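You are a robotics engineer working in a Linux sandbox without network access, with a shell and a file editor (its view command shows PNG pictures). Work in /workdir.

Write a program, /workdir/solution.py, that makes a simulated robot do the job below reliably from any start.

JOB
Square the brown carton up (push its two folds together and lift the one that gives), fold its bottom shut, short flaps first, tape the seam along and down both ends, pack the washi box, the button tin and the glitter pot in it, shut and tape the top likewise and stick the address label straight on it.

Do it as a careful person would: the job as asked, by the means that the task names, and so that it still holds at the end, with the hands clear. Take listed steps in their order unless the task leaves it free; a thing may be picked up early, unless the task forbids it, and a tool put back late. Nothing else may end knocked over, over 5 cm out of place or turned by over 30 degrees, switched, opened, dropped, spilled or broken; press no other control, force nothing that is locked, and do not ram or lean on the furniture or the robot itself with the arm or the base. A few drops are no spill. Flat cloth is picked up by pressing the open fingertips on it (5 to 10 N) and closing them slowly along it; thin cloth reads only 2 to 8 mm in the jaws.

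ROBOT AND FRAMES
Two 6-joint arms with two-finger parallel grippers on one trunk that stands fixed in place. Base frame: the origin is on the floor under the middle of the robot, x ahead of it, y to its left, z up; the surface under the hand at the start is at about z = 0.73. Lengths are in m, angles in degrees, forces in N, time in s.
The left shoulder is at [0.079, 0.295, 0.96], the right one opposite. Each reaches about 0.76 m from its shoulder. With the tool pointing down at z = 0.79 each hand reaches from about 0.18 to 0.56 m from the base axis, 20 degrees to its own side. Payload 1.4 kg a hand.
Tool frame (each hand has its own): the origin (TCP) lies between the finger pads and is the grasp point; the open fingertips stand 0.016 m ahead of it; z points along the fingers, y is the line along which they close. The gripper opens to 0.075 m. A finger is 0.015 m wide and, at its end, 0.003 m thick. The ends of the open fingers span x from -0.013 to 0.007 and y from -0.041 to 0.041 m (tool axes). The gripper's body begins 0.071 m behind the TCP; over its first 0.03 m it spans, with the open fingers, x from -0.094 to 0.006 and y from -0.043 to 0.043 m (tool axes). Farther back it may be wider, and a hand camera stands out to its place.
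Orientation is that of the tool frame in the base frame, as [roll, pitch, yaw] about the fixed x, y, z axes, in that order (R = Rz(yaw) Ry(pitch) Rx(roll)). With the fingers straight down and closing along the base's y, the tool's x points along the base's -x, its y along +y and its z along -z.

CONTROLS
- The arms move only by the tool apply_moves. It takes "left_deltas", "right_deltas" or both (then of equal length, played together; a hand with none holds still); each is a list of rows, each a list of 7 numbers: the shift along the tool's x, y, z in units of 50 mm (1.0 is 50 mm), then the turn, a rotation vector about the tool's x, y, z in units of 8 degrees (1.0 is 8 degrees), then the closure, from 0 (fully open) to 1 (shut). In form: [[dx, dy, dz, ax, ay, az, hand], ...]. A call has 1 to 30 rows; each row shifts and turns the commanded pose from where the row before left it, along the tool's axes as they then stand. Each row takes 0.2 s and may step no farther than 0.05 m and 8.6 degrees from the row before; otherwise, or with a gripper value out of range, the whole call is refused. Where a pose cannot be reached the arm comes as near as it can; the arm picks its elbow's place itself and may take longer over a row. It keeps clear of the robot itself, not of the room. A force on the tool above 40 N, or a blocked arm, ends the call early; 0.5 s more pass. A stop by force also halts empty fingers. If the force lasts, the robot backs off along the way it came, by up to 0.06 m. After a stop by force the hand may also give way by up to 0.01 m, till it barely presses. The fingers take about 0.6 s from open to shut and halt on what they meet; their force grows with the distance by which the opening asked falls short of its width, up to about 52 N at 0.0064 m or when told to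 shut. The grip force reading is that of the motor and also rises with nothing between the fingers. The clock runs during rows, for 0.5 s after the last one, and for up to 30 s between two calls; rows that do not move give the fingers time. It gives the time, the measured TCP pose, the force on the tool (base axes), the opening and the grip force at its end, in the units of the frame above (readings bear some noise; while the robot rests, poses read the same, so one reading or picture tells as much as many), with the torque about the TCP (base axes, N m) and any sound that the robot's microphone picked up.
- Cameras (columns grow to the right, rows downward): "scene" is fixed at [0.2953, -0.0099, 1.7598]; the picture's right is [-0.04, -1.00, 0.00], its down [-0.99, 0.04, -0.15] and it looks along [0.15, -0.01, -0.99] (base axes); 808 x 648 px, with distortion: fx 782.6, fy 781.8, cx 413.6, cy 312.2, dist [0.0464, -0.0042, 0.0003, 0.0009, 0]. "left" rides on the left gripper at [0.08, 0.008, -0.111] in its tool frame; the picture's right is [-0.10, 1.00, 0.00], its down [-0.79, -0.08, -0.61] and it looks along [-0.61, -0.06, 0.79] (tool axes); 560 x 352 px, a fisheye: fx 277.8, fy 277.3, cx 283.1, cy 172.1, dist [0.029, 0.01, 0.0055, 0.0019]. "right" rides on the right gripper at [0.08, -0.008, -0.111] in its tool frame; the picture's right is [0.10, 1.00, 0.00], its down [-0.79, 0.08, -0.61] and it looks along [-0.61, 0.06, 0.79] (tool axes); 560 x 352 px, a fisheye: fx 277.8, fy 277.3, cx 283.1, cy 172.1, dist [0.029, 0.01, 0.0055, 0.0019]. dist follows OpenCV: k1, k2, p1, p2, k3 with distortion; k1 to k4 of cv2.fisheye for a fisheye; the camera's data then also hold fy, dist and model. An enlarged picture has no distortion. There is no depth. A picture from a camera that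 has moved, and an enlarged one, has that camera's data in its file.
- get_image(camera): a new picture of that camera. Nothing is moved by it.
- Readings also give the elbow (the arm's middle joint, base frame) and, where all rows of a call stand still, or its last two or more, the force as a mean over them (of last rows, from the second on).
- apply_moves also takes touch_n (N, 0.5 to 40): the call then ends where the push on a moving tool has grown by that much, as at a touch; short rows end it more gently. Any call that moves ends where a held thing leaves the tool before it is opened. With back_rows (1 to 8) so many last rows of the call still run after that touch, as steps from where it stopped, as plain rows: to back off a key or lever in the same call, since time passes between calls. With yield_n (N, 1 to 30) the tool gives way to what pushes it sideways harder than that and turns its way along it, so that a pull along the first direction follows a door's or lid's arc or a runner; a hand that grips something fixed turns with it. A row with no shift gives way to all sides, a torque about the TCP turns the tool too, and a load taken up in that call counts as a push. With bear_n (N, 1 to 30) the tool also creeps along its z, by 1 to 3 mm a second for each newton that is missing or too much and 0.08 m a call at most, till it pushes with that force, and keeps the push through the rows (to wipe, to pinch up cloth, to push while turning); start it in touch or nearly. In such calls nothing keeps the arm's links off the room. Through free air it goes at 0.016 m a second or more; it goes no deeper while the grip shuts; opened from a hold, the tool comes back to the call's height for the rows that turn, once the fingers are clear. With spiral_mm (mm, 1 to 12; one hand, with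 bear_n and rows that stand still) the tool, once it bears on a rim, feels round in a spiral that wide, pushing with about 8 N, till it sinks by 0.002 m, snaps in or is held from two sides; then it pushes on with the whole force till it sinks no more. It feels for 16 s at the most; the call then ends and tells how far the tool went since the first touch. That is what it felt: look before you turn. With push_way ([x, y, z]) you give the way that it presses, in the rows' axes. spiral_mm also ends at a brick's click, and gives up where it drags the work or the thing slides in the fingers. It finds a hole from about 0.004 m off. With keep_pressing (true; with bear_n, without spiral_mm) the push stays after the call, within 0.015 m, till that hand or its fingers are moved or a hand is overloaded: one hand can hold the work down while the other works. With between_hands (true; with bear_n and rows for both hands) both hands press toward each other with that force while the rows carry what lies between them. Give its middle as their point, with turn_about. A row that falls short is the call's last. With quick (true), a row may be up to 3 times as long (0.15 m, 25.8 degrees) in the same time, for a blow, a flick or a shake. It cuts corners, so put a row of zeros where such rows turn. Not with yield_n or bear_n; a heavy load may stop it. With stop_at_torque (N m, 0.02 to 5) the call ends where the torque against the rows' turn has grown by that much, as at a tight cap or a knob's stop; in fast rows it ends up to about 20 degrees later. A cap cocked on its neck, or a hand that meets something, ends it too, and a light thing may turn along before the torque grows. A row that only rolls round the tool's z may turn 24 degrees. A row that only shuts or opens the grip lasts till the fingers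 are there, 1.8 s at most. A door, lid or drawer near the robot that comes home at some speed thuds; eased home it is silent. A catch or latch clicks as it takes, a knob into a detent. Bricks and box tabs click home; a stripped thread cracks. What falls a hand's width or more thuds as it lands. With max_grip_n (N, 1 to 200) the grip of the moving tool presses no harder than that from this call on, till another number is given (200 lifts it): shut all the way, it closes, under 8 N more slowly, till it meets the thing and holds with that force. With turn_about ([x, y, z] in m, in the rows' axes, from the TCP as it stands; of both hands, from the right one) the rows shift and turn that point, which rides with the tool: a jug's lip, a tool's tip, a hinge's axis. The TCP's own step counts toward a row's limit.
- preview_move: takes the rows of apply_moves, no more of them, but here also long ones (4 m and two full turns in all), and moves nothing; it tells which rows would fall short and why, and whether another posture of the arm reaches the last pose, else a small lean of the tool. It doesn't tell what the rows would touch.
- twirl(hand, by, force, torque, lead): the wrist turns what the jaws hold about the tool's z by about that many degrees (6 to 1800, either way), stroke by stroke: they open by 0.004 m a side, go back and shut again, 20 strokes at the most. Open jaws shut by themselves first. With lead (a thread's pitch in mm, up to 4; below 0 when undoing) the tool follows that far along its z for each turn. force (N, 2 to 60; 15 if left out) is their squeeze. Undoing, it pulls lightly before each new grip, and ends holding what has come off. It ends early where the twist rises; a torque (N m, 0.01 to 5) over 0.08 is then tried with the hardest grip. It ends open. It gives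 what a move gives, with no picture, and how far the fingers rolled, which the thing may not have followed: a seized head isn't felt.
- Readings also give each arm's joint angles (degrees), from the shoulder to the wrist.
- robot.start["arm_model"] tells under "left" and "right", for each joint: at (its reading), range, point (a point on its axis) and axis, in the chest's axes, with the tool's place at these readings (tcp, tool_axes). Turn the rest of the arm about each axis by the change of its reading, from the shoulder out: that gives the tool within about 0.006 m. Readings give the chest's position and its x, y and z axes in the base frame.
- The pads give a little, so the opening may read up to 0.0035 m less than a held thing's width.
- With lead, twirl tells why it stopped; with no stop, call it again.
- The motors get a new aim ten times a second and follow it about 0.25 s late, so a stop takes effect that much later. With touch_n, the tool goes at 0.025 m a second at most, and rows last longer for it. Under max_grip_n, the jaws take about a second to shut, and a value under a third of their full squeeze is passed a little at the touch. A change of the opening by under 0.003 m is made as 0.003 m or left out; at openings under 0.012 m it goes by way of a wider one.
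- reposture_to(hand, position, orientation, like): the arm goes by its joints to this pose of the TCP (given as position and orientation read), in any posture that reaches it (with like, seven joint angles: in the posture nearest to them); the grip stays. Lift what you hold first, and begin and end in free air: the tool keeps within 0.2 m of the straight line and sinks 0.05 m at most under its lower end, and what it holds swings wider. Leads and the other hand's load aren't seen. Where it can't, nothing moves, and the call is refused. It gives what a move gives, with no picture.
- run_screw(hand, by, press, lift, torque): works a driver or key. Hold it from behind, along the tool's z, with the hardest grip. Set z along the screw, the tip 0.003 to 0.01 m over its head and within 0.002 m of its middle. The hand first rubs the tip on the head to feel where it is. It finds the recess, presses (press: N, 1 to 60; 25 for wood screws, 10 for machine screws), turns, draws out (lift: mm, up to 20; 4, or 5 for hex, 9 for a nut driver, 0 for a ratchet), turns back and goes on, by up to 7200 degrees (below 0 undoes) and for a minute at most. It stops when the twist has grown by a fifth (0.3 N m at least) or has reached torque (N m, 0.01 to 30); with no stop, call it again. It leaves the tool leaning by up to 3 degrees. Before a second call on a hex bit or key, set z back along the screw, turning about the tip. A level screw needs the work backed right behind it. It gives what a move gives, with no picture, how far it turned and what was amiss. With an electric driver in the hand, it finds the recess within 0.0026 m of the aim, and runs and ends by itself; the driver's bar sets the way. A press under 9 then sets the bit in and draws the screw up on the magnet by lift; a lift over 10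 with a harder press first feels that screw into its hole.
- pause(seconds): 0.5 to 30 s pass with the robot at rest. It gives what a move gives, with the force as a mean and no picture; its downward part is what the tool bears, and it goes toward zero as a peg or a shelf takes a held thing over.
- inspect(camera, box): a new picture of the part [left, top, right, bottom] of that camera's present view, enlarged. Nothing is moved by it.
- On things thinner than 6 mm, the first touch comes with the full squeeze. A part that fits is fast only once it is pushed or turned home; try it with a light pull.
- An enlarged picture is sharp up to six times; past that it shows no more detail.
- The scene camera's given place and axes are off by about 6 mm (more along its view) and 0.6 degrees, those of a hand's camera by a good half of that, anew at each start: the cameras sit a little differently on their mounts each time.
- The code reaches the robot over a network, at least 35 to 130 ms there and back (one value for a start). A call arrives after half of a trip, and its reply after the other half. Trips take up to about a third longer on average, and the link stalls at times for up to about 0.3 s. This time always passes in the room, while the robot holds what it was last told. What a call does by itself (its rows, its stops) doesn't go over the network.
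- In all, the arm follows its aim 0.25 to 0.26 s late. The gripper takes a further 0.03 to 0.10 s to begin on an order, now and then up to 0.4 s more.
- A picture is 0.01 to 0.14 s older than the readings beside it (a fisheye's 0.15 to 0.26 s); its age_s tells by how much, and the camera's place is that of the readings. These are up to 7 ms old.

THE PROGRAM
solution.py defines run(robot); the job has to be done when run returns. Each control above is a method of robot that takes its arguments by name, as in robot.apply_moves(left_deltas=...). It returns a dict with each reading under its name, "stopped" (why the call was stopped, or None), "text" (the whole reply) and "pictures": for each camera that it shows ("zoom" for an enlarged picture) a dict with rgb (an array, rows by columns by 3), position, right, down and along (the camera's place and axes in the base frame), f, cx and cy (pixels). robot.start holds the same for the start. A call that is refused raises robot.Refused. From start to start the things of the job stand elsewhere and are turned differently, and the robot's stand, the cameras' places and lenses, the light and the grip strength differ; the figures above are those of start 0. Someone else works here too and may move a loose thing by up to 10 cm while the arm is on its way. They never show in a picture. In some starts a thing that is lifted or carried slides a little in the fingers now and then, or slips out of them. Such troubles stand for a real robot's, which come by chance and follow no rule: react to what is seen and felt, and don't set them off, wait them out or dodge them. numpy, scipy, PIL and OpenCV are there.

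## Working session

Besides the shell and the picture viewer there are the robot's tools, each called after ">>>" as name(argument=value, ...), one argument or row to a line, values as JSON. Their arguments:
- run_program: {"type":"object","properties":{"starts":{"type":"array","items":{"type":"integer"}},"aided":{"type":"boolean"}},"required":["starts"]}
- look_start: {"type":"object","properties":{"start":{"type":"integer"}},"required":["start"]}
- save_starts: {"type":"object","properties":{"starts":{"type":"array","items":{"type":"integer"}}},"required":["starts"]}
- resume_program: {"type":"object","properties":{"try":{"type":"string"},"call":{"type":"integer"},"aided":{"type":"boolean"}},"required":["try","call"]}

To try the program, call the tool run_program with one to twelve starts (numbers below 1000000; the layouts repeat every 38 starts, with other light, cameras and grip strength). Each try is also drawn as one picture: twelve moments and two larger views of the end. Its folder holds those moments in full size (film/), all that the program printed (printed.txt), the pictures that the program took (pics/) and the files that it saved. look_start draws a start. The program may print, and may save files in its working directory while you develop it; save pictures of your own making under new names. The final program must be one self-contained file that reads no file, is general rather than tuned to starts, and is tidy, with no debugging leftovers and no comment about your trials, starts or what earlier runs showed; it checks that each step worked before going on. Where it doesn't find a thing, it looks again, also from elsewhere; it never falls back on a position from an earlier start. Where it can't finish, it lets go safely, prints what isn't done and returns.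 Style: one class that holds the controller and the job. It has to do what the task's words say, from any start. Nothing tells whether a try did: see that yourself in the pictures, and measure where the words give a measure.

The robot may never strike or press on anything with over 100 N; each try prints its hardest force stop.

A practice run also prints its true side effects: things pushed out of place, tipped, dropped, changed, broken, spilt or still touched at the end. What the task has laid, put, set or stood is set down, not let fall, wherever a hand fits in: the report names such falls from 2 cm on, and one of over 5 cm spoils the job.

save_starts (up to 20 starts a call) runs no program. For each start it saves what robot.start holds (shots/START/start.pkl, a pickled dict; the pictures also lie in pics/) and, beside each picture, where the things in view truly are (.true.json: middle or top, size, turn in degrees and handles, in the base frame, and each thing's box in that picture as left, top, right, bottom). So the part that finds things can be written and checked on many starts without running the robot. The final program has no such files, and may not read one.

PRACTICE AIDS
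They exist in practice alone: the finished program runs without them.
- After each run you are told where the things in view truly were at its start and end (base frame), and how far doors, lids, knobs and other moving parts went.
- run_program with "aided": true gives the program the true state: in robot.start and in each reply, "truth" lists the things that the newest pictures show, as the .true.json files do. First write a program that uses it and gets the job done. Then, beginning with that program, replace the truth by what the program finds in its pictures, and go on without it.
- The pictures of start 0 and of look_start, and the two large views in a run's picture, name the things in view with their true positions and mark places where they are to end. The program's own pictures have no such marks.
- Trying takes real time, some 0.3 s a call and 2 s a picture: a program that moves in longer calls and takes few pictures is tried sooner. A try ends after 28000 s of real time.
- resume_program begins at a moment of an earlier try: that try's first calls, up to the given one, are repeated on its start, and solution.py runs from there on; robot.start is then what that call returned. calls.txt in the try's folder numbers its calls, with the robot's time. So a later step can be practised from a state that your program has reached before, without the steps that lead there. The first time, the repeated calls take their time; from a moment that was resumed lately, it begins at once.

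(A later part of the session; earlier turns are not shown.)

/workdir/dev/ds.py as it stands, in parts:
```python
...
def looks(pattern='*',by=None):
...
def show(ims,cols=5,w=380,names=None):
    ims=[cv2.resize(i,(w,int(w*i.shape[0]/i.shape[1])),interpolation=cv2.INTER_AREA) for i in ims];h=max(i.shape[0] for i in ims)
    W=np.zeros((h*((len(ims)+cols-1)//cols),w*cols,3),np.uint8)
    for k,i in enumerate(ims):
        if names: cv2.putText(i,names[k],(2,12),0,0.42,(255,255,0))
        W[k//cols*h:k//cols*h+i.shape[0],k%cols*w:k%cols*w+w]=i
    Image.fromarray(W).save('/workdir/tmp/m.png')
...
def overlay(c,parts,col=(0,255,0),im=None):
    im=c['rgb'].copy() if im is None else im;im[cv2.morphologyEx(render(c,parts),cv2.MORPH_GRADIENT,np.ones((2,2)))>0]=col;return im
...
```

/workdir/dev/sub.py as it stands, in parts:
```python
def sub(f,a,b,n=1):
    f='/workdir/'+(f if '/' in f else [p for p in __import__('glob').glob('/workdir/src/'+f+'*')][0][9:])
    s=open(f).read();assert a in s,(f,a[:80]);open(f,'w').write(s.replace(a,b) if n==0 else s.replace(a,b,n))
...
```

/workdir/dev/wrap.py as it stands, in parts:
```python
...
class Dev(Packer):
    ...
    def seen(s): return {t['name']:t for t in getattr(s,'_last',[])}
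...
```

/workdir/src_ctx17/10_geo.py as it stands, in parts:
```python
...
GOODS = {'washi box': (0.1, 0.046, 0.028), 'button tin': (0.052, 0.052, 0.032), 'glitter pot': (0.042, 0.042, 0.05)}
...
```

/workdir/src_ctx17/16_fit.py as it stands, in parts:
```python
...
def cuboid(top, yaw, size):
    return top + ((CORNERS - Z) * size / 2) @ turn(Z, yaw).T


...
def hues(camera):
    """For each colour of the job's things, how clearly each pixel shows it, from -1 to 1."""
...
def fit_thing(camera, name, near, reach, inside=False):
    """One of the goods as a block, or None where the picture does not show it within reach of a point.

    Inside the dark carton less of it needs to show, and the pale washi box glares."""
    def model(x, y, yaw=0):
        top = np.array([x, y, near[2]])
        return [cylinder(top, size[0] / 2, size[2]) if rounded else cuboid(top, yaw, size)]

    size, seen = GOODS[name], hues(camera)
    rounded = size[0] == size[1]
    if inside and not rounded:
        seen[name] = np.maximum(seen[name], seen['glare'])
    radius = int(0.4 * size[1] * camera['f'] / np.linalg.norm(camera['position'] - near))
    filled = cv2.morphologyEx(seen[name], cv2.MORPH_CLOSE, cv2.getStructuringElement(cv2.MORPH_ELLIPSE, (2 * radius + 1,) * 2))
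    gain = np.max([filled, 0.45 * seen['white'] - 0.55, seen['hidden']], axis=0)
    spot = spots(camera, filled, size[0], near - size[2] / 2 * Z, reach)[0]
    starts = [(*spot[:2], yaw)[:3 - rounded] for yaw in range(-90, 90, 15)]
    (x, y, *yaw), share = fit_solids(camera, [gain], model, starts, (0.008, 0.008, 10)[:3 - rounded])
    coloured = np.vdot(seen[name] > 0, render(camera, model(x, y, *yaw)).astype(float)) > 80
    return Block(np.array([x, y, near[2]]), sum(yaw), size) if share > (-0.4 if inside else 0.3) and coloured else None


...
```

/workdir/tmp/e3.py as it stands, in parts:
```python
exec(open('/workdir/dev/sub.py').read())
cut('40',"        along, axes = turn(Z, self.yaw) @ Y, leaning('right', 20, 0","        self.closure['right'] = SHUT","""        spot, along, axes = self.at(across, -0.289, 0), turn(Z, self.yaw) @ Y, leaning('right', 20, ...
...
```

```bash
cd /workdir && cat src/30_see.py
```

```text
    # Looking

    def develop(self, name, picture):
        """Adds to a picture its tints, as they differ from that of the table."""
        camera = dict(picture, **{key: np.array(picture[key], float) for key in ('position', 'right', 'down', 'along')})
        camera['position'] -= self.eye_error * (name == 'scene')
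        if name not in self.wood:
            self.wood[name] = table_tint(camera)
        return dict(camera, tints=tints(camera['rgb']) - self.wood[name])

    def look(self, point=None, size=0.55):
        """A picture of the scene camera, enlarged round a point where one is given."""
        if point is None:
            return self.develop('scene', self.robot.get_image(camera='scene')['pictures']['scene'])
        half = self.eye['f'] * size / 2 / np.linalg.norm(point - self.eye['position']) * np.array([1, 0.85])
        corner = np.clip(project(self.eye, point) - half, 0, np.maximum(self.eye['size'] - 2 * half, 0))
        box = np.r_[corner, np.minimum(corner + 2 * half, self.eye['size'])].astype(int).tolist()
        return self.develop('scene', self.robot.inspect(camera='scene', box=box)['pictures']['zoom'])

    def glance(self, hand):
        return self.develop(hand, self.robot.get_image(camera=hand)['pictures'][hand])

    def peek(self, hand, target, eye, aslant=38):
        """A picture of a hand's camera, taken from a point toward a target that lies so far aslant of the fingers."""
        lens = axes_from([-sin(aslant), -0.06 * SIDE[hand], cos(aslant)], Z)
        turns = [turn(target - eye, roll) @ axes_from(target - eye, X) @ lens.T for roll in range(0, 360, 15)]
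        poses = [(eye - axes @ [0.08, 0.008 * SIDE[hand], -0.111], axes) for axes in turns]
        self.closure[hand] = OPEN
        self.travel(hand, *max(poses, key=lambda pose: min(margin(hand, *pose), 700 * clearance(*pose, self.others()))))
        self.wait(0.5)
        return self.glance(hand)

    def overlook(self, hand, point, aside=0):
        """A picture of a place from above, in which the fingers do not hide it."""
        way = flat(point - BASE[hand])
        eye = point - way + turn(Z, aside) @ unit(way) * np.clip(np.linalg.norm(way) - 0.1, 0.2, 0.4) + 0.37 * Z
        return self.peek(hand, point, eye, 19)

    def views(self, point):
        """Pictures of a place from one side after the other."""
        self.park()
        yield self.look(point, 0.7)
        for aside in (0, -12, 12):
            camera = self.overlook(HANDS[int(point[1] < 0)], point, aside)
            self.park()
            yield camera

    def search(self, name, fit, point):
        """What a fit finds in the first picture that shows a thing near a point."""
        for camera in self.views(point):
            found = fit(camera, point)
            if found:
                return found
        raise RuntimeError(f'the {name} was not found')

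    def survey(self):
        """Learns the table's colour in each camera, and finds the table's edge, the wall and the leaflet."""
        left_view, _ = (self.develop(hand, self.robot.start['pictures'][hand]) for hand in HANDS)
        self.park()
        camera = self.look()
        self.eye = dict(camera, rgb=None, tints=None, size=np.array(camera['rgb'].shape[1::-1]))
        self.edge, self.things['wall'], self.things['leaflet'] = find_room(camera, left_view)

    def calibrate(self):
        """Finds how far the scene camera is off, by where it shows the fingertips in front of the flat carton."""
        errors = []
        for hand, along, heights in (('left', 0.06, (0.2, 0.11)), ('right', -0.2, (0.11, 0.2))):
            self.closure[hand] = SHUT
            ray = unit(self.eye['position'] - self.at(-0.03, along, 0))
            for height in heights:
                point = self.at(-0.03, along, 0) + ray * height / ray[2]
                poses = [tip(point, leaning(hand, lean, forward)) for lean in range(-45, 46, 15) for forward in (0, 15, 30)]
                self.swing(**{hand: max(poses, key=lambda pose: abs(pose[1][:, 1] @ ray) + min(margin(hand, *pose) - 8, 0))})
                shift = fit_fingers(shrunk(self.look(point, 0.2), 2), *self.pose(hand))
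                errors.append(shift - ray * shift[2] / ray[2])
            self.park(hand)
        self.eye_error = np.mean(errors, axis=0)

    def find_carton(self, *levels):
        """Looks how the carton is placed. levels tell how it may be: LYING, UPENDED or UPRIGHT. Returns the picture."""
        self.park()
        masked = [cuboid(*feeder_parts(*self.label)[0]._replace(size=(0.2, 0.35, 0))), *gun_parts(self.gun, self.eye['position'])[1:]]
        for _ in range(3):
            near = self.things['carton'].top
            camera = self.look(np.r_[near[:2], TABLE + 0.09], 0.6)
            fits = {level: fit_tube(camera, masked, near) if level == LYING else fit_carton(camera, masked, level, near)
                    for level in levels or [self.level]}
            self.level = max(fits, key=lambda level: fits[level][0])
            _, self.middle, self.yaw, self.shear, self.flaps = fits[self.level]
            self.things['carton'] = carton_block(self.middle, self.yaw, self.shear, self.flaps)
            if np.linalg.norm((self.things['carton'].top - near)[:2]) < 0.07:
                break
        return camera

    def expect_carton(self, place):
        self.things['carton'] = self.things['carton']._replace(top=np.r_[place[:2], self.things['carton'].top[2]])

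    def find_label(self):
        self.label = self.search('label', fit_feeder, self.label[0])
        self.things['feeder'] = Block(self.label[0] + 0.014 * turn(Z, self.label[1]) @ Y, self.label[1], (0.12, 0.142, 0.075))

    def find_thing(self, name):
        seen = self.search(name, lambda camera, near: fit_thing(camera, name, near, 0.25), self.things[name].top)
        self.things[name] = self.resting(seen, seen.top)

    def resting(self, thing, place):
        """A thing as it stands at a place, on the mat or on the table."""
        on_mat = distance(flat(place), feeder_parts(*self.label)[0]) == 0
        return thing._replace(top=np.r_[place[:2], (MAT if on_mat else TABLE) + thing.size[2]])

    def sight_gun(self, expected):
        """The gun as it shows from over its handle, or from higher up where that is out of reach."""
        hold = self.best_hold(expected) if expected.stance == 'flat' else None
        if hold is None:
            return fit_gun(self.overlook('right', gun_point(expected, GUN_MIDDLE)), expected)
        self.closure['right'] = OPEN
        self.travel('right', *self.gun_grasp(expected, hold, 0.13))
        self.wait(0.5)
        return fit_gun(self.glance('right'), expected)

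    def find_gun(self):
        """Looks for the tape gun where it should be, then all over the right of the table, till two looks agree."""
        for place in (None, (0.45, -0.62), (0.4, -0.45), (0.65, -0.55), (0.35, -0.78), (0.6, -0.75), (0.5, -0.2)):
            guess = fit_gun(self.overlook('right', np.r_[place, TABLE]), gun_at(*place, 0)) if place else self.gun
            for _ in range(3):
                seen = guess and self.sight_gun(guess)
                if seen and np.linalg.norm(seen.handle - guess.handle) < 0.05 and seen.stance[:3] == guess.stance[:3]:
                    self.gun = seen
                    return
                guess = seen
        raise RuntimeError('the tape gun was not found')
```

```bash
cd /workdir && dev/sm 112_start161 "" 150 | tail -75 | head -50; echo; dev/sm 112_start169 "" 150 | tail -80 | head -40
```

```text
 thing washi scene [437 182] 0.84 err [-4 -2 0] 
 packed washi box False
 carton T [447 -343] 5 90 [0 0 0 0] err [-3 -1] 0.2
 thing washi fishe None 0.2 err None 
 recover
 carton T [446 -343] 6 90 [0 0 2 0] err [-3 -1] 0.5
 thing washi scene [436 182] 0.85 err [-5 -2 0] 1 
 packed washi box False
 carton T [446 -343] 6 90 [0 0 2 0] err [-3 -1] 0.6
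 thing washi fishe None 0.2 err None 
 recover
 carton T [447 -343] 6 90 [0 0 0 0] err [-3 -1] 0.5
 thing washi scene [436 181] 0.85 err [-5 -3 0] 
 packed washi box False
 carton T [446 -343] 5 90 [0 0 2 0] err [-3 -1] 0.4
 thing washi fishe None 0.2 err None 
 recover
 carton T [446 -343] 5 90 [0 0 2 0] err [-3 -1] 0.5
 thing washi scene [436 182] 0.84 err [-5 -2 0] 
 packed washi box False
 carton T [447 -343] 6 90 [0 0 0 0] err [-3 -1] 0.5
 thing washi fishe None 0.21 err None 
 recover
 carton T [447 -343] 6 90 [0 0 0 0] err [-3 -1] 0.5
 thing washi scene [436 181] 0.85 err [-5 -3 0] -1 
 packed washi box False
 carton T [446 -343] 5 90 [0 0 2 0] err [-3 -2] 0.3
 thing washi fishe None 0.23 err None 
 recover
 carton T [446 -343] 6 90 [0 0 2 0] err [-3 -1] 0.6
 thing washi scene [437 182] 0.84 err [-4 -2 0] 1 
 packed washi box False
 carton T [446 -343] 5 90 [0 -2 2 0] err [-3 -1] 0.2
 thing washi fishe None 0.21 err None 
 recover
 carton T [446 -343] 5 90 [0 -2 2 0] err [-3 -1] 0.2
 thing washi scene [436 181] 0.85 err [-5 -3 0] 
 packed washi box False
 carton T [447 -343] 5 90 [0 -2 0 0] err [-3 -1] 0.4
 thing washi fishe None 0.19 err None 
 recover
 carton T [446 -343] 5 90 [0 -2 2 0] err [-3 -1] 0.3
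 thing washi scene [437 182] 0.84 err [-4 -2 0] 1 
 packed washi box False
 carton T [447 -343] 5 90 [0 -2 0 0] err [-3 -1] 0.4
 thing washi fishe None 0.2 err None 
 recover
 carton T [446 -343] 5 90 [0 -2 2 0] err [-3 -1] 0.2
 thing washi scene [436 182] 0.85 err [-5 -2 0] 
 packed washi box False

 packed button tin False
 carton T [400 -345] 2 90 [0 0 0 0] err [-3 -7] 0.1
 thing button fishe None 0.23 err None 
 recover
 carton T [400 -345] 2 90 [0 0 0 0] err [-3 -8] 0.1
 thing button scene [378 195] 0.71 err [-2 -4 0] 
 packed button tin False
 carton T [400 -345] 2 90 [0 0 0 0] err [-3 -7] -0.1
 thing button fishe None 0.2 err None 
 recover
 carton T [400 -345] 2 90 [0 0 0 0] err [-3 -8] 0.2
 thing button scene [378 195] 0.7 err [-2 -4 0] 
 packed button tin False
 carton T [400 -345] 2 90 [0 0 0 0] err [-3 -7] 0.2
 thing button fishe None 0.21 err None 
 recover
 carton T [400 -345] 2 90 [0 0 0 0] err [-3 -8] 0.1
 thing button scene [378 194] 0.7 err [-2 -5 0] 
 packed button tin False
 carton T [400 -345] 2 90 [0 0 0 0] err [-3 -8] 0.1
 thing button fishe None 0.21 err None 
 recover
 carton T [400 -345] 2 90 [0 0 0 0] err [-3 -7] -0.1
 thing button scene [378 195] 0.7 err [-2 -4 0] 
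 packed button tin False
 carton T [400 -345] 2 90 [0 0 0 0] err [-3 -8] 0.1
 thing button fishe None 0.22 err None 
 recover
 carton T [400 -345] 2 90 [0 0 0 0] err [-3 -7] 0.1
 thing button scene [378 194] 0.7 err [-2 -5 0] 
 packed button tin False
 carton T [400 -345] 2 90 [0 0 0 0] err [-3 -8] 0.1
 thing button fishe None 0.21 err None 
 recover
 carton T [400 -345] 2 90 [0 0 0 0] err [-3 -7] 0.1
 thing button scene [378 195] 0.7 err [-2 -4 0] 
 packed button tin False
 carton T [400 -345] 2 90 [0 0 0 0] err [-3 -8] 0.1
 thing button fishe None 0.19 err None 
 recover
```

```bash
cd /workdir && cat dev/bt.py dev/ds.py; ls data/112_start161 | grep -E "left|right" | tail -4; ls data/112_start169 | grep -E "left|right" | tail -4; cat src/15_vis.py
```

```text
# benchmark of the goods' fit: bt.py PATTERN name
exec(open('/workdir/dev/ds.py').read())
from multiprocessing import Pool
names=[n for n in GOODS if sys.argv[2] in n];_f=fit_solids;Q=[0]
def fit_solids(*a): r=_f(*a);Q[0]=r[1];return r
def one(run):
    out=[];last=None
    for d in looks(run):
      by=set(d['by'])
      if not by&{'find_thing','take','is_packed'}: continue
      if 'find_thing' in by and d['cam']=='scene':
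          if last==d['n']-1: last=d['n'];continue
          last=d['n']
      for n in names:
        t=d['T'].get(n);c=d['camera']
        if not t or n not in d['things']: continue
        top=np.array(t['centre'])+GOODS[n][2]/2*Z;near=d['things'][n][0]
        if 'is_packed' in by: a=(np.r_[d['middle'][:2],FLOOR+GOODS[n][2]],HALF_LENGTH,True);k='in'
        elif 'take' in by: a=(near,.12);k='take'
        else: a=(near,.25);k=c.get('model','scene')[:5]
        if np.linalg.norm((a[0]-top)[:2])>a[1] or k=='take' and np.linalg.norm((d['pose'][d['cam']][0]-top)[:2])>.05: continue
        r=fit_thing(c,n,*a);e=np.linalg.norm((r.top-top)[:2])*1000 if r else 999;y=abs(wrap(r.yaw-t['yaw'],180)) if r and n[0]=='w' else 0
        bad=e>25 or y>8
        out.append((d['name'],k,round(e),round(y),round(float(Q[0]),2),crop(overlay(c,[cuboid(*r)]) if r else c['rgb'],c,[cuboid(top,0,(.1,.1,.03))]) if bad else None))
    return out
R=sum(Pool(2).map(one,[os.path.basename(p) for p in sorted(glob.glob('/workdir/data/'+sys.argv[1]))],1),[])
for k in sorted({r[1] for r in R}):
    G=[r for r in R if r[1]==k and r[-1] is None]
    if G: print(k,len(G),'mm',np.percentile([r[2] for r in G],[50,90]),'deg',np.percentile([r[3] for r in G],[50,90]),'Q',np.percentile([r[4] for r in G],[0,10,50]))
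B=[r for r in R if r[-1] is not None];print([r[:5] for r in B])
if B: show([r[-1] for r in B[:16]],8,170,[r[0] for r in B])
# dataset access: for d in looks('076*','find_carton'): d['camera'] (developed), d['T'] (truth by name)
import sys,glob,pickle,os,json,time
sys.path.insert(0,'/workdir/dev');import cam
from PIL import Image
for _f in sorted(glob.glob('/workdir/src/1*.py')): exec(open(_f).read())
np.set_printoptions(precision=3,suppress=True,linewidth=200)
def records(run):
    f=open(run+'/looks.pkl','rb');R=[]
    try:
        while True: R.append(pickle.load(f))
    except EOFError: pass
    P=sorted(glob.glob(run+'/*.png'),key=lambda p:int(os.path.basename(p).split('_')[0]))
    for d,p in zip(R,P[len(P)-len(R):]): d['file']=p;d['run']=os.path.basename(run);d['T']={t['name']:t for t in d['truth'] or []};d['name']=d['run'].replace('_start','/')+':'+str(d['n'])
    return R
def looks(pattern='*',by=None):
    for run in sorted(glob.glob('/workdir/data/'+pattern)):
        R=records(run);W={}
        for d in R:
            if by and not any(b in list(dict.fromkeys(d['by']))[:2] for b in by.split()): continue
            k=d['cam']
            if k not in W: W[k]=(d.get('wood') or {}).get(k)
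            if W[k] is None: W[k]=table_tint(cam.load(R[0]['file'] if k=='scene' else f'{run}/000_{k}.png'))
            c=cam.load(d['file']);c['position']=c['position']-(d.get('eye_error') if k=='scene' and d.get('eye_error') is not None else 0);c['tints']=tints(c['rgb'])-W[k];d['camera']=c
            yield d
def draw(c,parts,color=(0,255,0),im=None):
    im=c['rgb'].copy() if im is None else im
    for p in parts: cv2.polylines(im,[cv2.convexHull((project(c,p)*16).astype(np.int32))],True,color,1,cv2.LINE_AA,4)
    return im
def crop(im,c,parts,pad=25):
    u=project(c,np.vstack(parts));m=(u.min(0)+u.max(0))/2;h=(u.max(0)-u.min(0)).max()/2+pad
    return cv2.getRectSubPix(im,(int(2*h),int(2*h)),tuple(map(float,m)))
def show(ims,cols=5,w=380,names=None):
    ims=[cv2.resize(i,(w,int(w*i.shape[0]/i.shape[1])),interpolation=cv2.INTER_AREA) for i in ims];h=max(i.shape[0] for i in ims)
    W=np.zeros((h*((len(ims)+cols-1)//cols),w*cols,3),np.uint8)
    for k,i in enumerate(ims):
        if names: cv2.putText(i,names[k],(2,12),0,0.42,(255,255,0))
        W[k//cols*h:k//cols*h+i.shape[0],k%cols*w:k%cols*w+w]=i
    Image.fromarray(W).save('/workdir/tmp/m.png')
def true_rim(T,z):
    c=[];ref=T['brown carton inside']['top'] if 'brown carton inside' in T else None
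    if 'brown carton inside' in T: t=T['brown carton inside'];c=[(np.array(t['top']),t['yaw'])]
    W={n:np.array(t['centre']) for n,t in T.items() if n=='brown carton' or n.startswith('brown') and(n.endswith('wall') or n.endswith('flap'))}
    if ref is None: ref=np.mean(list(W.values()),0)
    for n,t in T.items():
        if n=='brown carton': yaw=t['yaw'];d=0.0817*turn(Z,yaw)@Y
        elif n.startswith('brown') and n.endswith('wall'):
            v=np.array(t['centre'])-t['pivot'];yaw=np.degrees(np.arctan2(v[1],v[0]));d=turn(Z,yaw)@Y*(0.0817 if 'back' in n else 0.1117);yaw+=0 if 'back' in n else 90
        else: continue
        c.append((min((np.array(t['centre'])+k*d for k in(1,-1)),key=lambda p:np.linalg.norm((p-ref)[:2])),yaw))
    if not c: return np.full(3,np.nan),np.nan
    return np.r_[np.mean([p for p,_ in c],0)[:2],z],wrap(c[0][1]+90,180)
def overlay(c,parts,col=(0,255,0),im=None):
    im=c['rgb'].copy() if im is None else im;im[cv2.morphologyEx(render(c,parts),cv2.MORPH_GRADIENT,np.ones((2,2)))>0]=col;return im
def board(d):
    t=d['all']['address label'];return [cuboid(np.r_[t['centre'][:2],MAT]+turn(Z,t['yaw'])@[0,-0.072,0],t['yaw'],(.2,.35,.006))]
def shot(s,k='scene'):
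    c=cam.load(f'/workdir/shots/{s}/pics/000_{k}.png');c['tints']=tints(c['rgb'])-table_tint(c)
    return c,{t['name']:t for q in('left','right','scene') for t in json.load(open(f'/workdir/shots/{s}/pics/000_{q}.true.json'))['things']},{t['name'] for t in json.load(open(f'/workdir/shots/{s}/pics/000_{k}.true.json'))['things']}
def states(run):
    f=open(glob.glob(f'/workdir/runs/{run}/state.pkl')[0],'rb');R={}
    try:
        while True: n,d,r=pickle.load(f);d['now']=r;R[n]=d
    except EOFError: pass
    return R
def rpose(r,h): return np.array(r[h+'_position']),Rotation.from_euler('xyz',r[h+'_orientation'],degrees=True).as_matrix()
mm=lambda v:np.round(np.array(v)*1000).astype(int)
596_left.json
596_left.png
606_left.json
606_left.png
650_left.json
650_left.png
660_left.json
660_left.png


def project(camera, points):
    way = np.asarray(points, float) - camera['position']
    x, y, z = (way @ camera[axis] for axis in ('right', 'down', 'along'))
    k, z = camera.get('dist'), np.maximum(z, 0.01)
    if camera.get('model') == 'fisheye':
        radius = np.hypot(x, y) + 1e-9
        angle = np.arctan2(radius, z)
        scale = angle * np.polyval([*k[::-1], 1], angle**2) / radius
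    else:
        square = (x * x + y * y) / z**2
        scale = (1 if k is None else 1 + k[0] * square + k[1] * square**2) / z
    return np.stack([camera['cx'] + camera['f'] * scale * x, camera['cy'] + camera.get('fy', camera['f']) * scale * y], axis=-1)


def sample(camera, image, points):
    """The values of an image where a grid of points shows in it, NaN outside of it."""
    pixels = project(camera, points).astype(np.float32)
    return cv2.remap(image, pixels[..., 0], pixels[..., 1], cv2.INTER_LINEAR, borderValue=(np.nan,) * 3)


def grid(xs, ys, z):
    return np.stack(np.broadcast_arrays(xs[:, None], ys[None], z), axis=-1)


def tints(rgb):
    """For each pixel, the logarithms of red over green, of green over blue, and of green."""
    red, green, blue = cv2.split(np.log(cv2.GaussianBlur(rgb.astype(np.float32), (0, 0), 0.8) + 4))
    return cv2.merge([red - green, green - blue, green])


def table_tint(camera):
    seen = sample(camera, tints(camera['rgb']), grid(np.arange(0.37, 0.72, 0.005), np.arange(-0.7, 0.42, 0.005), TABLE))
    seen = seen[seen[..., 2] > np.nanpercentile(seen[..., 2], 90) - 0.6]
    tint = np.median(seen, axis=0)
    for _ in range(8):
        tint = np.median(seen[np.linalg.norm(seen[:, :2] - tint[:2], axis=1) < 0.08], axis=0)
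    return tint


def steps(profile, width):
    """For each place of a profile, the mean of the values after it less that of the ones before."""
    return ndimage.correlate1d(profile, np.repeat([-1, 1], width) / width, mode='nearest')


def wood_end(camera, edge):
    """How far to the left a picture shows the table."""
    ys = np.arange(0.2, 0.7, 0.004)
    seen = sample(camera, camera['tints'], grid(np.arange(edge, edge + 0.4, 0.004), ys, TABLE))
    wood = (abs(seen[..., 0] + seen[..., 1]) < 0.09) & (seen[..., 2] > -0.5)
    return ys[wood.sum(axis=0) > 10].max(initial=0)


def find_room(camera, left_view):
    """The table's front edge, and the wall and the standing leaflet as blocks."""
    xs, ys = np.arange(0.1, 1.0, 0.004), np.arange(-0.5, 0.7, 0.004)
    seen = sample(camera, camera['tints'], grid(xs, ys, TABLE))
    warmth, light = seen[..., 0] + seen[..., 1], seen[..., 2]
    rise = np.nan_to_num(steps(light.T, 3).T.clip(-0.2, 0.2) * (ndimage.shift(warmth, (-3, 0), order=0) > -0.1))
    edge = xs[np.argmax(rise[:, ys < 0.4].sum(axis=1) * (xs > 0.16) * (xs < 0.42))]
    wall = max(0.41, wood_end(camera, edge), wood_end(left_view, edge) - 0.025)
    white = (warmth < -0.15) & (light > -0.45) & (abs(xs - edge - 0.475) < 0.155)[:, None] & (ys < wall - 0.25)
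    parts, _ = ndimage.label(ndimage.binary_opening(white, np.ones((3, 3))))
    rows, columns = np.nonzero(parts == np.argmax(np.bincount(parts.ravel())[1:]) + 1)
    hull = cv2.approxPolyDP(cv2.convexHull(np.float32([xs[rows], ys[columns]]).T.copy()), 0.008, True)[:, 0]
    left, right = max(zip(hull, np.roll(hull, -1, axis=0)), key=lambda ends: ends[0][1] - ends[1][1])
    yaw = np.degrees(np.arctan2(right[0] - left[0], left[1] - right[1]))
    leaflet = Block(np.r_[left, TABLE + 0.28] + turn(Z, yaw) @ [0.12, -0.21, 0], yaw, (0.22, 0.42, 0.28))
    return edge, Block(np.array([0.5, wall + 0.06, 1.5]), 0, (1.5, 0.2, 1)), leaflet
```

```bash
cd /workdir && export OMP_NUM_THREADS=1 && cat > tmp/a.py <<'E'
exec(open('/workdir/dev/ds.py').read())
ims=[]
for run,n in(('112_start161','washi box'),('112_start169','button tin')):
    d=list(looks(run,'take'))[-1];c=d['camera'];s=hues(c)
    t=d['all'][n];top=np.array(t['centre'])+GOODS[n][2]/2*Z
    ims+= [overlay(c,[cuboid(top,t['yaw'],GOODS[n])]),np.repeat(((s[n]+1)*127).astype(np.uint8)[...,None],3,2)]
    print(d['wood'], d['pose']['left'])
show(ims,2,560)
E
python3 tmp/a.py
```

```text
{'left': array([0.092, 0.154, 4.986], dtype=float32), 'right': array([0.076, 0.151, 4.871], dtype=float32), 'scene': array([0.087, 0.161, 5.143], dtype=float32)} (array([0.449, 0.207, 0.827]), array([[ 0.368,  0.921, -0.13 ],
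       [ 0.867, -0.39 , -0.311],
       [-0.337,  0.002, -0.941]]))
{'left': array([0.089, 0.159, 4.731], dtype=float32), 'right': array([0.121, 0.172, 5.035], dtype=float32), 'scene': array([0.13 , 0.182, 5.082], dtype=float32)} (array([0.378, 0.194, 0.829]), array([[ 0.472,  0.867, -0.163],
       [ 0.817, -0.499, -0.289],
       [-0.332,  0.003, -0.943]]))
```

View /workdir/tmp/m.png

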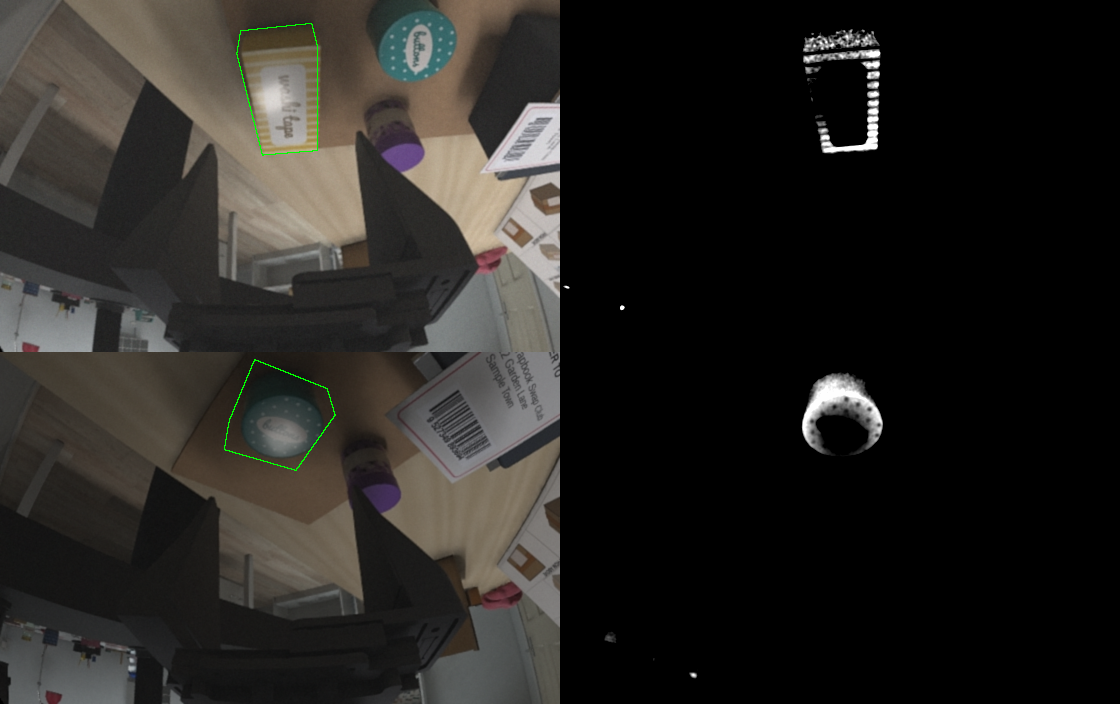

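```bash
cd /workdir && export OMP_NUM_THREADS=1 && cp -r src src_ctx18 && cat dev/sub.py && (time python3 dev/bt.py "1*" "") 2>&1 | tail -12
```

```text
def sub(f,a,b,n=1):
    f='/workdir/'+(f if '/' in f else [p for p in __import__('glob').glob('/workdir/src/'+f+'*')][0][9:])
    s=open(f).read();assert a in s,(f,a[:80]);open(f,'w').write(s.replace(a,b) if n==0 else s.replace(a,b,n))
def cut(f,a,b,new):
    f='/workdir/'+(f if '/' in f else [p for p in __import__('glob').glob('/workdir/src/'+f+'*')][0][9:])
    s=open(f).read();i=s.index(a);j=s.index(b,i+1) if b else len(s);open(f,'w').write(s[:i]+new+s[j:])
in 81 mm [ 6. 14.] deg [0. 3.] Q [0.07 0.33 0.7 ]
scene 209 mm [ 6. 10.] deg [0. 2.] Q [0.51 0.58 0.77]
take 117 mm [ 6.  15.4] deg [0. 2.] Q [0.41 0.54 0.76]
[('104/65:441', 'take', 29, 0, 0.76), ('104/65:448', 'take', 31, 1, 0.68), ('105/109:419', 'take', 30, 0, 0.76), ('105/110:496', 'take', 30, 2, 0.98), ('105/110:503', 'take', 30, 5, 0.99), ('105/99:16', 'scene', 999, 0, 0.29), ('105/99:22', 'scene', 999, 0, 0.29), ('105/99:314', 'scene', 999, 0, 0.29), ('105/99:320', 'scene', 999, 0, 0.29), ('105/99:378', 'take', 999, 0, 0.0), ('105/99:395', 'take', 999, 0, 0.0), ('105/99:412', 'take', 999, 0, 0.0), ('105/99:429', 'take', 999, 0, -0.12), ('105/99:446', 'take', 999, 0, -0.09), ('105/99:463', 'take', 999, 0, -0.08), ('105/99:480', 'take', 999, 0, 0.0), ('105/99:497', 'take', 999, 0, 0.0), ('105/99:514', 'take', 999, 0, 0.0), ('105/99:531', 'take', 999, 0, -0.1), ('105/99:548', 'take', 999, 0, -0.07), ('105/99:565', 'take', 999, 0, 0.0), ('105/99:582', 'take', 999, 0, -0.07), ('105/99:599', 'take', 999, 0, 0.0), ('105/99:616', 'take', 999, 0, 0.0), ('105/99:633', 'take', 999, 0, 0.0), ('109/149:494', 'in', 45, 3, 0.47), ('112/159:407', 'in', 999, 0, -0.49), ('112/159:408',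 'in', 999, 0, 0.0), ('112/160:17', 'scene', 999, 0, -0.06), ('112/160:321', 'scene', 999, 0, -0.07), ('112/160:421', 'in', 999, 0, -0.11), ('112/160:422', 'in', 999, 0, -0.11), ('112/161:404', 'take', 999, 0, 0.21), ('112/161:414', 'take', 999, 0, 0.22), ('112/161:424', 'take', 999, 0, 0.23), ('112/161:434', 'take', 999, 0, 0.25), ('112/161:444', 'take', 999, 0, 0.2), ('112/161:454', 'take', 999, 0, 0.2), ('112/161:464', 'take', 999, 0, 0.2), ('112/161:474', 'take', 999, 0, 0.21), ('112/161:484', 'take', 999, 0, 0.23), ('112/161:494', 'take', 999, 0, 0.21), ('112/161:504', 'take', 999, 0, 0.19), ('112/161:514', 'take', 999, 0, 0.2), ('112/161:524', 'take', 999, 0, 0.19), ('112/161:534', 'take', 999, 0, 0.21), ('112/161:544', 'take', 999, 0, 0.22), ('112/161:554', 'take', 999, 0, 0.24), ('112/162:484', 'in', 999, 0, -0.54), ('112/162:485', 'in', 999, 0, -0.54), ('112/165:401', 'in', 999, 0, -0.63), ('112/165:402', 'in', 999, 0, -0.63), ('112/169:440', 'in', 999, 0, -0.5), ('112/169:454', 'take', 999, 0, 0.22), ('112/169:464', 'take', 999, 0, 0.2), ('112/169:474', 'take', 999, 0, 0.2), ('112/169:484', 'take', 999, 0, 0.23), ('112/169:494', 'take', 999, 0, 0.2), ('112/169:504', 'take', 999, 0, 0.21), ('112/169:514', 'take', 999, 0, 0.21), ('112/169:524', 'take', 999, 0, 0.22), ('112/169:534', 'take', 999, 0, 0.21), ('112/169:544', 'take', 999, 0, 0.19), ('112/169:554', 'take', 999, 0, 0.21), ('112/169:564', 'take', 999, 0, 0.23), ('112/169:574', 'take', 999, 0, 0.23), ('112/169:584', 'take', 999, 0, 0.21), ('112/169:594', 'take', 999, 0, 0.22), ('112/169:604', 'take', 999, 0, 0.25)]

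real	1m5.132s
user	1m52.960s
sys	0m5.065s
```

```bash
cd /workdir && export OMP_NUM_THREADS=1 && cat > tmp/e.py <<'E'
exec(open('/workdir/dev/sub.py').read())
sub('dev/bt.py',"if 'is_packed' in by: a=","if 'is_packed' in by and d['cam']=='right' and 'find_thing' not in by: a=")
sub('dev/bt.py',"if not by&{'find_thing','take','is_packed'}: continue","if not by&{'find_thing','take','is_packed'} or 'find_carton' in by: continue")
sub('dev/bt.py',"if np.linalg.norm((a[0]-top)[:2])>a[1] or","if k=='scene' and d['middle'] is not None and np.linalg.norm((d['middle']-top)[:2])<.11 or np.linalg.norm((a[0]-top)[:2])>a[1] or")
sub('dev/bt.py',"B=[r for r in R if r[-1] is not None];print([r[:5] for r in B])","B=[r for r in R if r[-1] is not None];print(len(B));B=list({(r[0].split(':')[0],r[1]):r for r in B}.values());print([r[:5] for r in B])")
sub('16',"""    filled = cv2.morphologyEx(seen[name], cv2.MORPH_CLOSE, cv2.getStructuringElement(cv2.MORPH_ELLIPSE, (2 * radius + 1,) * 2))
""","""    filled = cv2.morphologyEx(seen[name], cv2.MORPH_CLOSE, cv2.getStructuringElement(cv2.MORPH_ELLIPSE, (2 * radius + 1,) * 2))
    for outline in cv2.findContours(np.uint8(filled > 0), cv2.RETR_EXTERNAL, cv2.CHAIN_APPROX_SIMPLE)[0]:
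        filled = np.maximum(filled, cv2.fillConvexPoly(-np.ones_like(filled), cv2.convexHull(outline), 0.7))
""")
E
python3 tmp/e.py; (time python3 dev/bt.py "1*" "") 2>&1 | tail -12
```

```text
in 41 mm [ 8. 13.] deg [0. 2.] Q [0.3 0.5 0.8]
scene 320 mm [5. 9.] deg [0. 1.] Q [0.3  0.6  0.76]
take 149 mm [ 6.  12.4] deg [0. 1.] Q [0.45  0.508 0.74 ]
28
[('104/65:448', 'take', 33, 0, 0.86), ('105/104:515', 'in', 42, 69, 0.8), ('105/109:419', 'take', 30, 0, 0.85), ('105/110:503', 'take', 30, 5, 0.99), ('105/99:633', 'take', 999, 0, 0.0), ('112/159:380', 'in', 999, 0, 0.69), ('112/160:367', 'scene', 999, 0, -0.14), ('112/162:485', 'scene', 999, 0, 0.0), ('112/164:342', 'in', 33, 80, 0.79), ('112/166:355', 'in', 999, 0, 0.69)]

real	1m9.715s
user	2m0.997s
sys	0m4.841s
```

View /workdir/tmp/m.png

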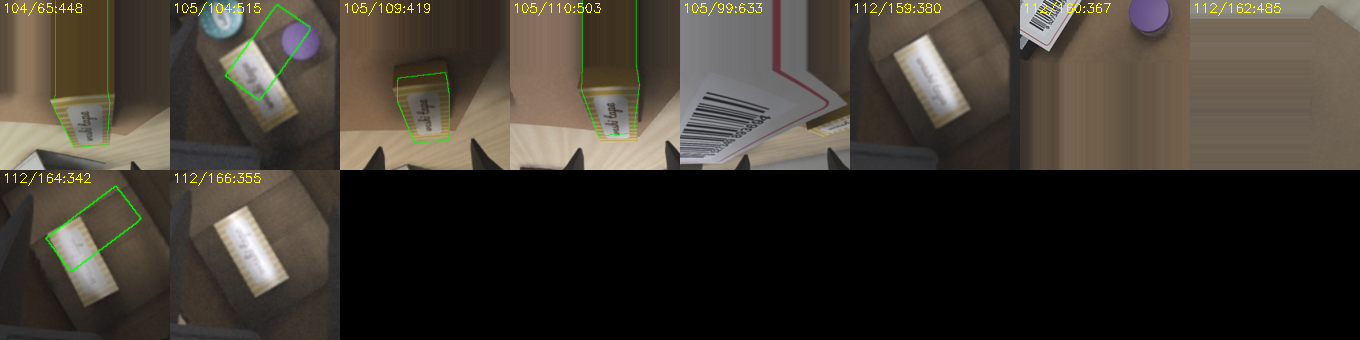

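```bash
cd /workdir && export OMP_NUM_THREADS=1 && cat > tmp/e.py <<'E'
exec(open('/workdir/dev/sub.py').read())
sub('16',"np.uint8(filled > 0), cv2.RETR","np.uint8(filled > inside), cv2.RETR")
sub('16',"np.uint8(filled > inside), cv2.RETR","np.uint8((filled > 0) * (not inside)), cv2.RETR")
sub('16',"""    Inside the dark carton less of it needs to show, and the pale washi box glares.\"\"\"""","""    Print and glare leave holes in its colour, which are filled. Inside the dark carton less of it needs to show.\"\"\"""")
E
python3 tmp/e.py; dev/sm 112_start168 "" 120 | head -40; grep -n "fold_long" runs/112_start168/log.txt | head -1
```

```text
 label [528 167] -97 0.46 err [-21 -17 0] 0.2
 carton L [367 -139] -1 2 [0 0 0 0] err [-17 -9] 0.0
 eye [-10 -5 0] edge 0.18800000000000008
 label [538 172] -97 0.46 err [-11 -12 0] 0.2
 thing washi scene [342 202] 0.76 err [-6 -8 0] -2 
 thing button scene [430 232] 0.64 err [-8 -11 0] 
 thing glitte scene [420 148] 0.57 err [-7 -6 0] 
 gun flat [338 -552] 6 err [21 6 0] -2 0
 gun flat [334 -555] 7 err [17 3 0] -1 0
 gun flat [337 -557] 6 err [20 1 0] -2 0
 gun flat [306 -647] 25 err [19 8 0] -2 0
 carton L [377 -133] -1 2 [0 0 0 0] err [-7 -3] 0.2
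 carton L [420 -154] 0 2 [0 0 0 0] err [-8 -5] 0.8
 carton L [424 -141] -4 91 [0 0 0 0] err [-6 -3] -0.7
 carton B [423 -142] 2 86 [2 0 2 2] err [-3 -11] 1.8
 carton B [425 -147] 1 89 [78 74 0 0] err [-4 -8] 0.4
 carton B [464 -175] -13 89 [90 82 22 0] err [-6 -7] -0.4
 carton B [436 -154] 8 89 [90 82 24 2] err [-4 -6] 0.6
 carton B [474 -168] -2 90 [90 82 28 6] err [-6 -6] 0.4
 carton B [442 -153] 10 90 [90 86 24 8] err [-3 -5] 0.7
190 351 fold_long:mo l [307 -118 981] e [0 -1 -1] [0 1 1] F [2 -3 2] o 0 m 39 the right forearm leant on something, up t
190 351 fold_long:mo r [470 -90 896] e [3 6 11] [1 0 0] F [-2 -1 7] o 0 m 30 the right forearm leant on something, up to
191 355 fold_long:mo l [386 -106 945] e [-11 -5 7] [-1 3 0] F [-9 5 4] o 0 m 38 the right forearm leant on something, up
191 355 fold_long:mo r [474 -89 894] e [8 7 9] [2 -2 0] F [4 -1 2] o 0 m 31 the right forearm leant on something, up to 
192 356 fold_long:mo r [491 -141 1028] e [5 4 1] [0 0 -1] F [-6 1 -1] o 0 m 3 the right forearm leant on something, up t
 carton B [499 -173] 4 90 [90 90 24 16] err [-6 -5] -0.3
 carton B [440 -152] 10 91 [90 90 22 16] err [-3 -4] 0.6
218 416 fold_long:mo l [305 -117 982] e [0 -1 0] [0 1 1] F [1 -3 2] o 0 m 40 the right forearm leant on something, up to
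218 416 fold_long:mo r [466 -90 895] e [2 5 10] [2 0 0] F [-2 0 7] o 0 m 30 the right forearm leant on something, up to 
219 419 fold_long:mo l [383 -106 945] e [-11 -5 7] [-2 3 0] F [-11 5 4] o 0 m 39 the right forearm leant on something, u
219 419 fold_long:mo r [471 -89 893] e [7 6 8] [2 -2 0] F [6 1 4] o 0 m 31 the right forearm leant on something, up to 7
220 421 fold_long:mo r [486 -142 1027] e [4 2 0] [0 0 -1] F [-6 1 -2] o 0 m 4 the right forearm leant on something, up t
 carton B [499 -186] 3 92 [88 88 20 16] err [-5 -4] 0.2
 carton B [438 -152] 10 91 [90 88 20 16] err [-3 -4] 0.4
247 484 fold_long:mo l [384 -104 946] e [-14 -4 8] [-2 3 0] F [-11 4 6] o 0 m 38 the right forearm leant on something, u
247 484 fold_long:mo r [473 -90 894] e [10 5 9] [2 -2 0] F [0 1 2] o 0 m 31 the right forearm leant on something, up to 
 carton B [493 -192] -12 92 [88 86 20 14] err [-7 -6] -0.6
 carton B [438 -151] 9 91 [88 86 18 16] err [-3 -4] 0.7
274 544 fold_long:mo l [304 -112 981] e [-1 2 -1] [1 1 1] F [0 0 1] o 0 m 39 the right forearm leant on something, up to
274 544 fold_long:mo r [468 -92 894] e [4 3 9] [1 0 0] F [-2 0 8] o 0 m 30 the right forearm leant on something, up to 5
207:132 221 fold_long:sw l [ 291  -92 1036] e [ 3 -1 -2] [ 0 -1  0] F [-4  4 -3] o 0 m 24 
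```

```bash
cd /workdir && dev/lg2 112_start168 130 150 130; echo; dev/lg2 112_start168 160 178 130
```

```text
130 216 park:sw l [280 282 1040] e [0 -6 0] [-1 1 0] F [0 -1 2] o 0 m 25 
130 216 park:sw r [12 -595 1038] e [4 1 -2] [1 -1 0] F [-1 -2 2] o 0 m 32 
131 inspect scene [155, 117, 590, 487]
carton B [425 -147] 1 89 [78 74 0 0] err [-4 -8] 0.4
132 221 fold_long:sw l [291 -92 1036] e [3 -1 -2] [0 -1 0] F [-4 4 -3] o 0 m 24 
132 221 fold_long:sw r [454 -95 1028] e [1 0 1] [-1 -1 0] F [-5 0 -2] o 0 m 19 
133 222 fold_long:tr l [289 -92 1038] e [2 -1 0] [0 0 0] F [1 -1 0] o 0 m 24 
133 222 fold_long:tr r [453 -95 1028] e [0 0 1] [0 0 0] F [0 0 1] o 0 m 18 
134 225 fold_long:mo l [295 -89 983] e [-3 2 1] [1 1 1] F [0 0 1] o 0 m 36 
134 225 fold_long:mo r [455 -91 890] e [-3 3 5] [2 2 0] F [-1 -1 6] o 0 m 19 
wall 88 B [110,120,-1,-2] T [1,0,0,2] [0.432,-0.138,0.901] -89.0 90
135 228 fold_long:mo l [374 -92 945] e [-10 -2 7] [-1 3 0] F [-8 4 3] o 0 m 33 
135 228 fold_long:mo r [459 -90 890] e [1 4 5] [2 0 0] F [4 -1 5] o 0 m 19 
wall 90 B [110,120,46,-2] T [1,0,-1,6] [0.438,-0.143,0.901] -89.0 90
136 230 fold_long:mo r [468 -146 1024] e [3 0 -3] [0 1 -1] F [4 -1 1] o 0 m 19 
wall 90 B [86,86,36,-2] T [1,0,-1,2] [0.444,-0.159,0.901] -102.0 90
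137 233 fold_long:sw r [505 -111 1038] e [-5 4 1] [1 2 -1] F [-6 -1 -3] o 0 m 33 
138 235 fold_long:mo r [545 -102 989] e [17 13 25] [4 -5 1] F [0 -3 15] o 0 m 47 
wall 90 B [86,86,36,-1] T [1,0,-1,4] [0.452,-0.158,0.905] -99.0 90
139 238 fold_long:mo l [399 -90 911] e [-4 -1 6] [-2 1 -1] F [-4 4 13] o 0 m 35 
139 238 fold_long:mo r [514 -112 969] e [1 3 2] [1 0 0] F [-2 0 0] o 0 m 49 
wall 89 B [88,86,48,-1] T [1,0,-3,4] [0.474,-0.167,0.901] -103.0 90
140 239 fold_long:mo l [375 -69 881] e [-23 21 -30] [6 6 -2] F [4 -4 0] o 0 m 65 
wall 89 B [85,81,23,-1] T [1,0,1,1] [0.47,-0.169,0.901] -103.0 90
141 240 fold_long:mo l [384 -64 880] e [-14 25 -31] [7 4 0] F [-2 2 -1] o 0 m 65 
141 240 fold_long:mo r [483 -114 959] e [-11 2 -6] [0 3 1] F [6 1 1] o 0 m 49 
142 241 fold_long:mo l [385 -64 881] e [-13 25 -30] [7 4 0] F [1 -2 1] o 0 m 65 
142 241 fold_long:mo r [472 -116 943] e [-8 0 -6] [-1 2 0] F [2 0 2] o 0 m 49 
143 242 fold_long:mo l [384 -64 879] e [-13 26 -31] [7 4 1] F [2 -2 1] o 0 m 65 
143 242 fold_long:mo r [472 -117 939] e [-5 -1 -5] [-1 1 0] F [-4 0 0] o 0 m 49 
144 243 fold_long:mo l [384 -64 880] e [-13 25 -31] [7 4 0] F [0 0 0] o 0 m 65 
144 243 fold_long:mo r [469 -118 930] e [-6 -2 -7] [-1 1 -1] F [-5 0 -1] o 0 m 47 
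145 244 fold_long:mo l [384 -64 880] e [-13 25 -31] [7 4 0] F [0 0 -2] o 0 m 65 
145 244 fold_long:mo r [463 -119 922] e [-4 -3 -8] [-2 1 -1] F [-5 0 0] o 0 m 46 
146 245 fold_long:mo l [384 -64 880] e [-14 25 -31] [7 4 0] F [0 1 0] o 0 m 65 
146 245 fold_long:mo r [459 -121 912] e [0 -5 -8] [-2 0 -1] F [-4 1 1] o 0 m 44 
wall 89 B [88,80,23,-1] T [1,0,1,1] [0.47,-0.168,0.901] -103.0 90
147 246 fold_long:mo l [382 -66 880] e [-16 23 -31] [7 4 0] F [0 0 1] o 0 m 65 
147 246 fold_long:mo r [459 -121 895] e [1 -5 -10] [-3 0 -1] F [-6 0 1] o 0 m 43 
wall 88 B [102,79,23,-1] T [1,0,1,1] [0.47,-0.168,0.901] -103.0 90
148 pause 10
149 258 fold_long:mo l [385 -93 1003] e [5 -3 5] [-1 -1 1] F [-6 3 -2] o 0 m 40 
149 258 fold_long:mo r [474 -112 1008] e [1 4 -3] [0 -1 1] F [0 0 -1] o 0 m 43 
wall 88 B [87,79,22,-1] T [1,0,1,1] [0.47,-0.168,0.901] -103.0 90
150 263 park:sw l [283 284 1042] e [3 -5 2] [-1 -1 0] F [1 -1 2] o 0 m 25 
150 263 park:sw r [11 -599 1039] e [3 -3 -1] [-1 -1 0] F [-1 -3 2] o 0 m 32 

160 285 fold_long:sw l [295 -114 1036] e [2 1 -2] [0 -1 0] F [-5 6 -4] o 0 m 26 
160 285 fold_long:sw r [458 -100 1023] e [0 -1 -4] [-1 -2 1] F [-6 0 -2] o 0 m 18 
wall 88 B [87,79,22,-1] T [1,0,1,0] [0.441,-0.147,0.901] -82.0 90
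161 286 fold_long:tr l [294 -117 1037] e [1 -2 0] [0 0 0] F [2 -3 2] o 0 m 26 
161 286 fold_long:tr r [459 -97 1027] e [1 1 0] [0 0 0] F [-7 0 -2] o 0 m 17 
162 288 fold_long:mo l [299 -113 982] e [-4 1 0] [0 1 1] F [2 -3 2] o 0 m 39 
162 288 fold_long:mo r [462 -95 896] e [0 3 11] [2 2 -1] F [-2 0 6] o 0 m 28 
wall 88 B [105,114,22,1] T [1,0,0,3] [0.445,-0.146,0.901] -82.0 90
163 292 fold_long:mo l [376 -105 946] e [-12 -3 7] [-1 3 0] F [-10 5 3] o 0 m 38 
163 292 fold_long:mo r [466 -93 895] e [4 5 10] [2 0 -1] F [5 1 4] o 0 m 28 
wall 89 B [107,116,44,1] T [1,0,0,6] [0.45,-0.146,0.901] -82.0 90
164 294 fold_long:mo r [480 -147 1028] e [5 1 1] [0 0 -1] F [-6 2 -2] o 0 m 7 
wall 89 B [87,85,37,0] T [1,0,0,2] [0.457,-0.16,0.901] -93.0 90
165 297 fold_long:sw r [514 -110 1039] e [-3 2 2] [1 1 0] F [-7 -1 -3] o 0 m 25 
166 298 fold_long:mo r [549 -100 990] e [14 10 26] [5 -5 1] F [1 -3 15] o 0 m 40 
wall 89 B [87,85,37,-1] T [1,0,0,3] [0.46,-0.158,0.903] -92.0 90
167 301 fold_long:mo l [392 -103 916] e [-15 -4 11] [-2 4 -1] F [-3 4 20] o 0 m 40 
167 301 fold_long:mo r [535 -105 985] e [15 8 18] [3 -4 0] F [4 -3 10] o 0 m 42 
wall 88 B [88,86,54,19] T [1,0,-9,12] [0.474,-0.16,0.9] -91.0 90
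168 302 fold_long:mo l [385 -104 908] e [-16 -4 -8] [0 4 -3] F [-4 2 15] o 0 m 58 
wall 89 B [86,85,26,20] T [1,0,-7,12] [0.474,-0.161,0.9] -91.0 90
169 303 fold_long:mo l [392 -104 908] e [-10 -3 -8] [0 2 -2] F [-4 0 12] o 0 m 58 
169 303 fold_long:mo r [494 -112 962] e [-7 3 -3] [1 2 1] F [6 0 1] o 0 m 43 
wall 89 B [86,82,26,5] T [1,0,-13,4] [0.48,-0.162,0.9] -92.0 90
170 304 fold_long:mo l [392 -103 908] e [-10 -3 -8] [0 2 -2] F [-3 1 11] o 0 m 58 
170 304 fold_long:mo r [480 -116 944] e [-7 0 -6] [0 3 0] F [6 0 0] o 0 m 42 
171 305 fold_long:mo l [392 -104 908] e [-10 -4 -9] [0 3 -2] F [-6 3 11] o 0 m 58 
171 305 fold_long:mo r [480 -117 940] e [-4 0 -3] [0 1 0] F [-6 -1 -1] o 0 m 42 
172 306 fold_long:mo l [392 -104 907] e [-10 -3 -9] [0 3 -2] F [-6 2 11] o 0 m 58 
172 306 fold_long:mo r [476 -118 934] e [-6 -1 -3] [-1 1 0] F [-3 0 0] o 0 m 40 
173 307 fold_long:mo l [392 -104 908] e [-10 -4 -8] [0 3 -2] F [-5 1 11] o 0 m 58 
173 307 fold_long:mo r [471 -122 926] e [-3 -3 -4] [-1 1 -1] F [-1 0 1] o 0 m 38 
wall 89 B [86,82,26,5] T [1,0,-13,4] [0.48,-0.162,0.9] -92.0 89
174 308 fold_long:mo l [392 -104 908] e [-10 -3 -9] [0 3 -2] F [-3 0 12] o 0 m 58 
174 308 fold_long:mo r [466 -123 913] e [-1 -3 -6] [-2 0 0] F [-3 1 1] o 0 m 37 
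wall 89 B [87,82,26,5] T [1,0,-13,4] [0.48,-0.162,0.9] -92.0 89
175 309 fold_long:mo l [390 -99 902] e [-12 1 -14] [1 3 -1] F [-1 -1 2] o 0 m 58 
175 309 fold_long:mo r [467 -125 897] e [2 -5 -8] [-2 0 -1] F [-6 0 0] o 0 m 36 
wall 89 B [100,82,26,5] T [1,0,0,2] [0.481,-0.162,0.901] -92.0 90
176 pause 10
177 321 fold_long:mo l [389 -110 1001] e [5 -8 3] [-1 -1 1] F [-4 3 -1] o 0 m 41 
177 321 fold_long:mo r [476 -115 1008] e [-3 3 -3] [0 0 1] F [1 0 0] o 0 m 37 
wall 89 B [86,82,25,5] T [1,0,0,2] [0.481,-0.162,0.901] -92.0 90
178 326 park:sw l [282 284 1040] e [2 -5 0] [-1 -1 1] F [1 0 2] o 0 m 25 
178 326 park:sw r [12 -598 1041] e [4 -3 1] [-1 -1 0] F [-1 -3 2] o 0 m 32 
```

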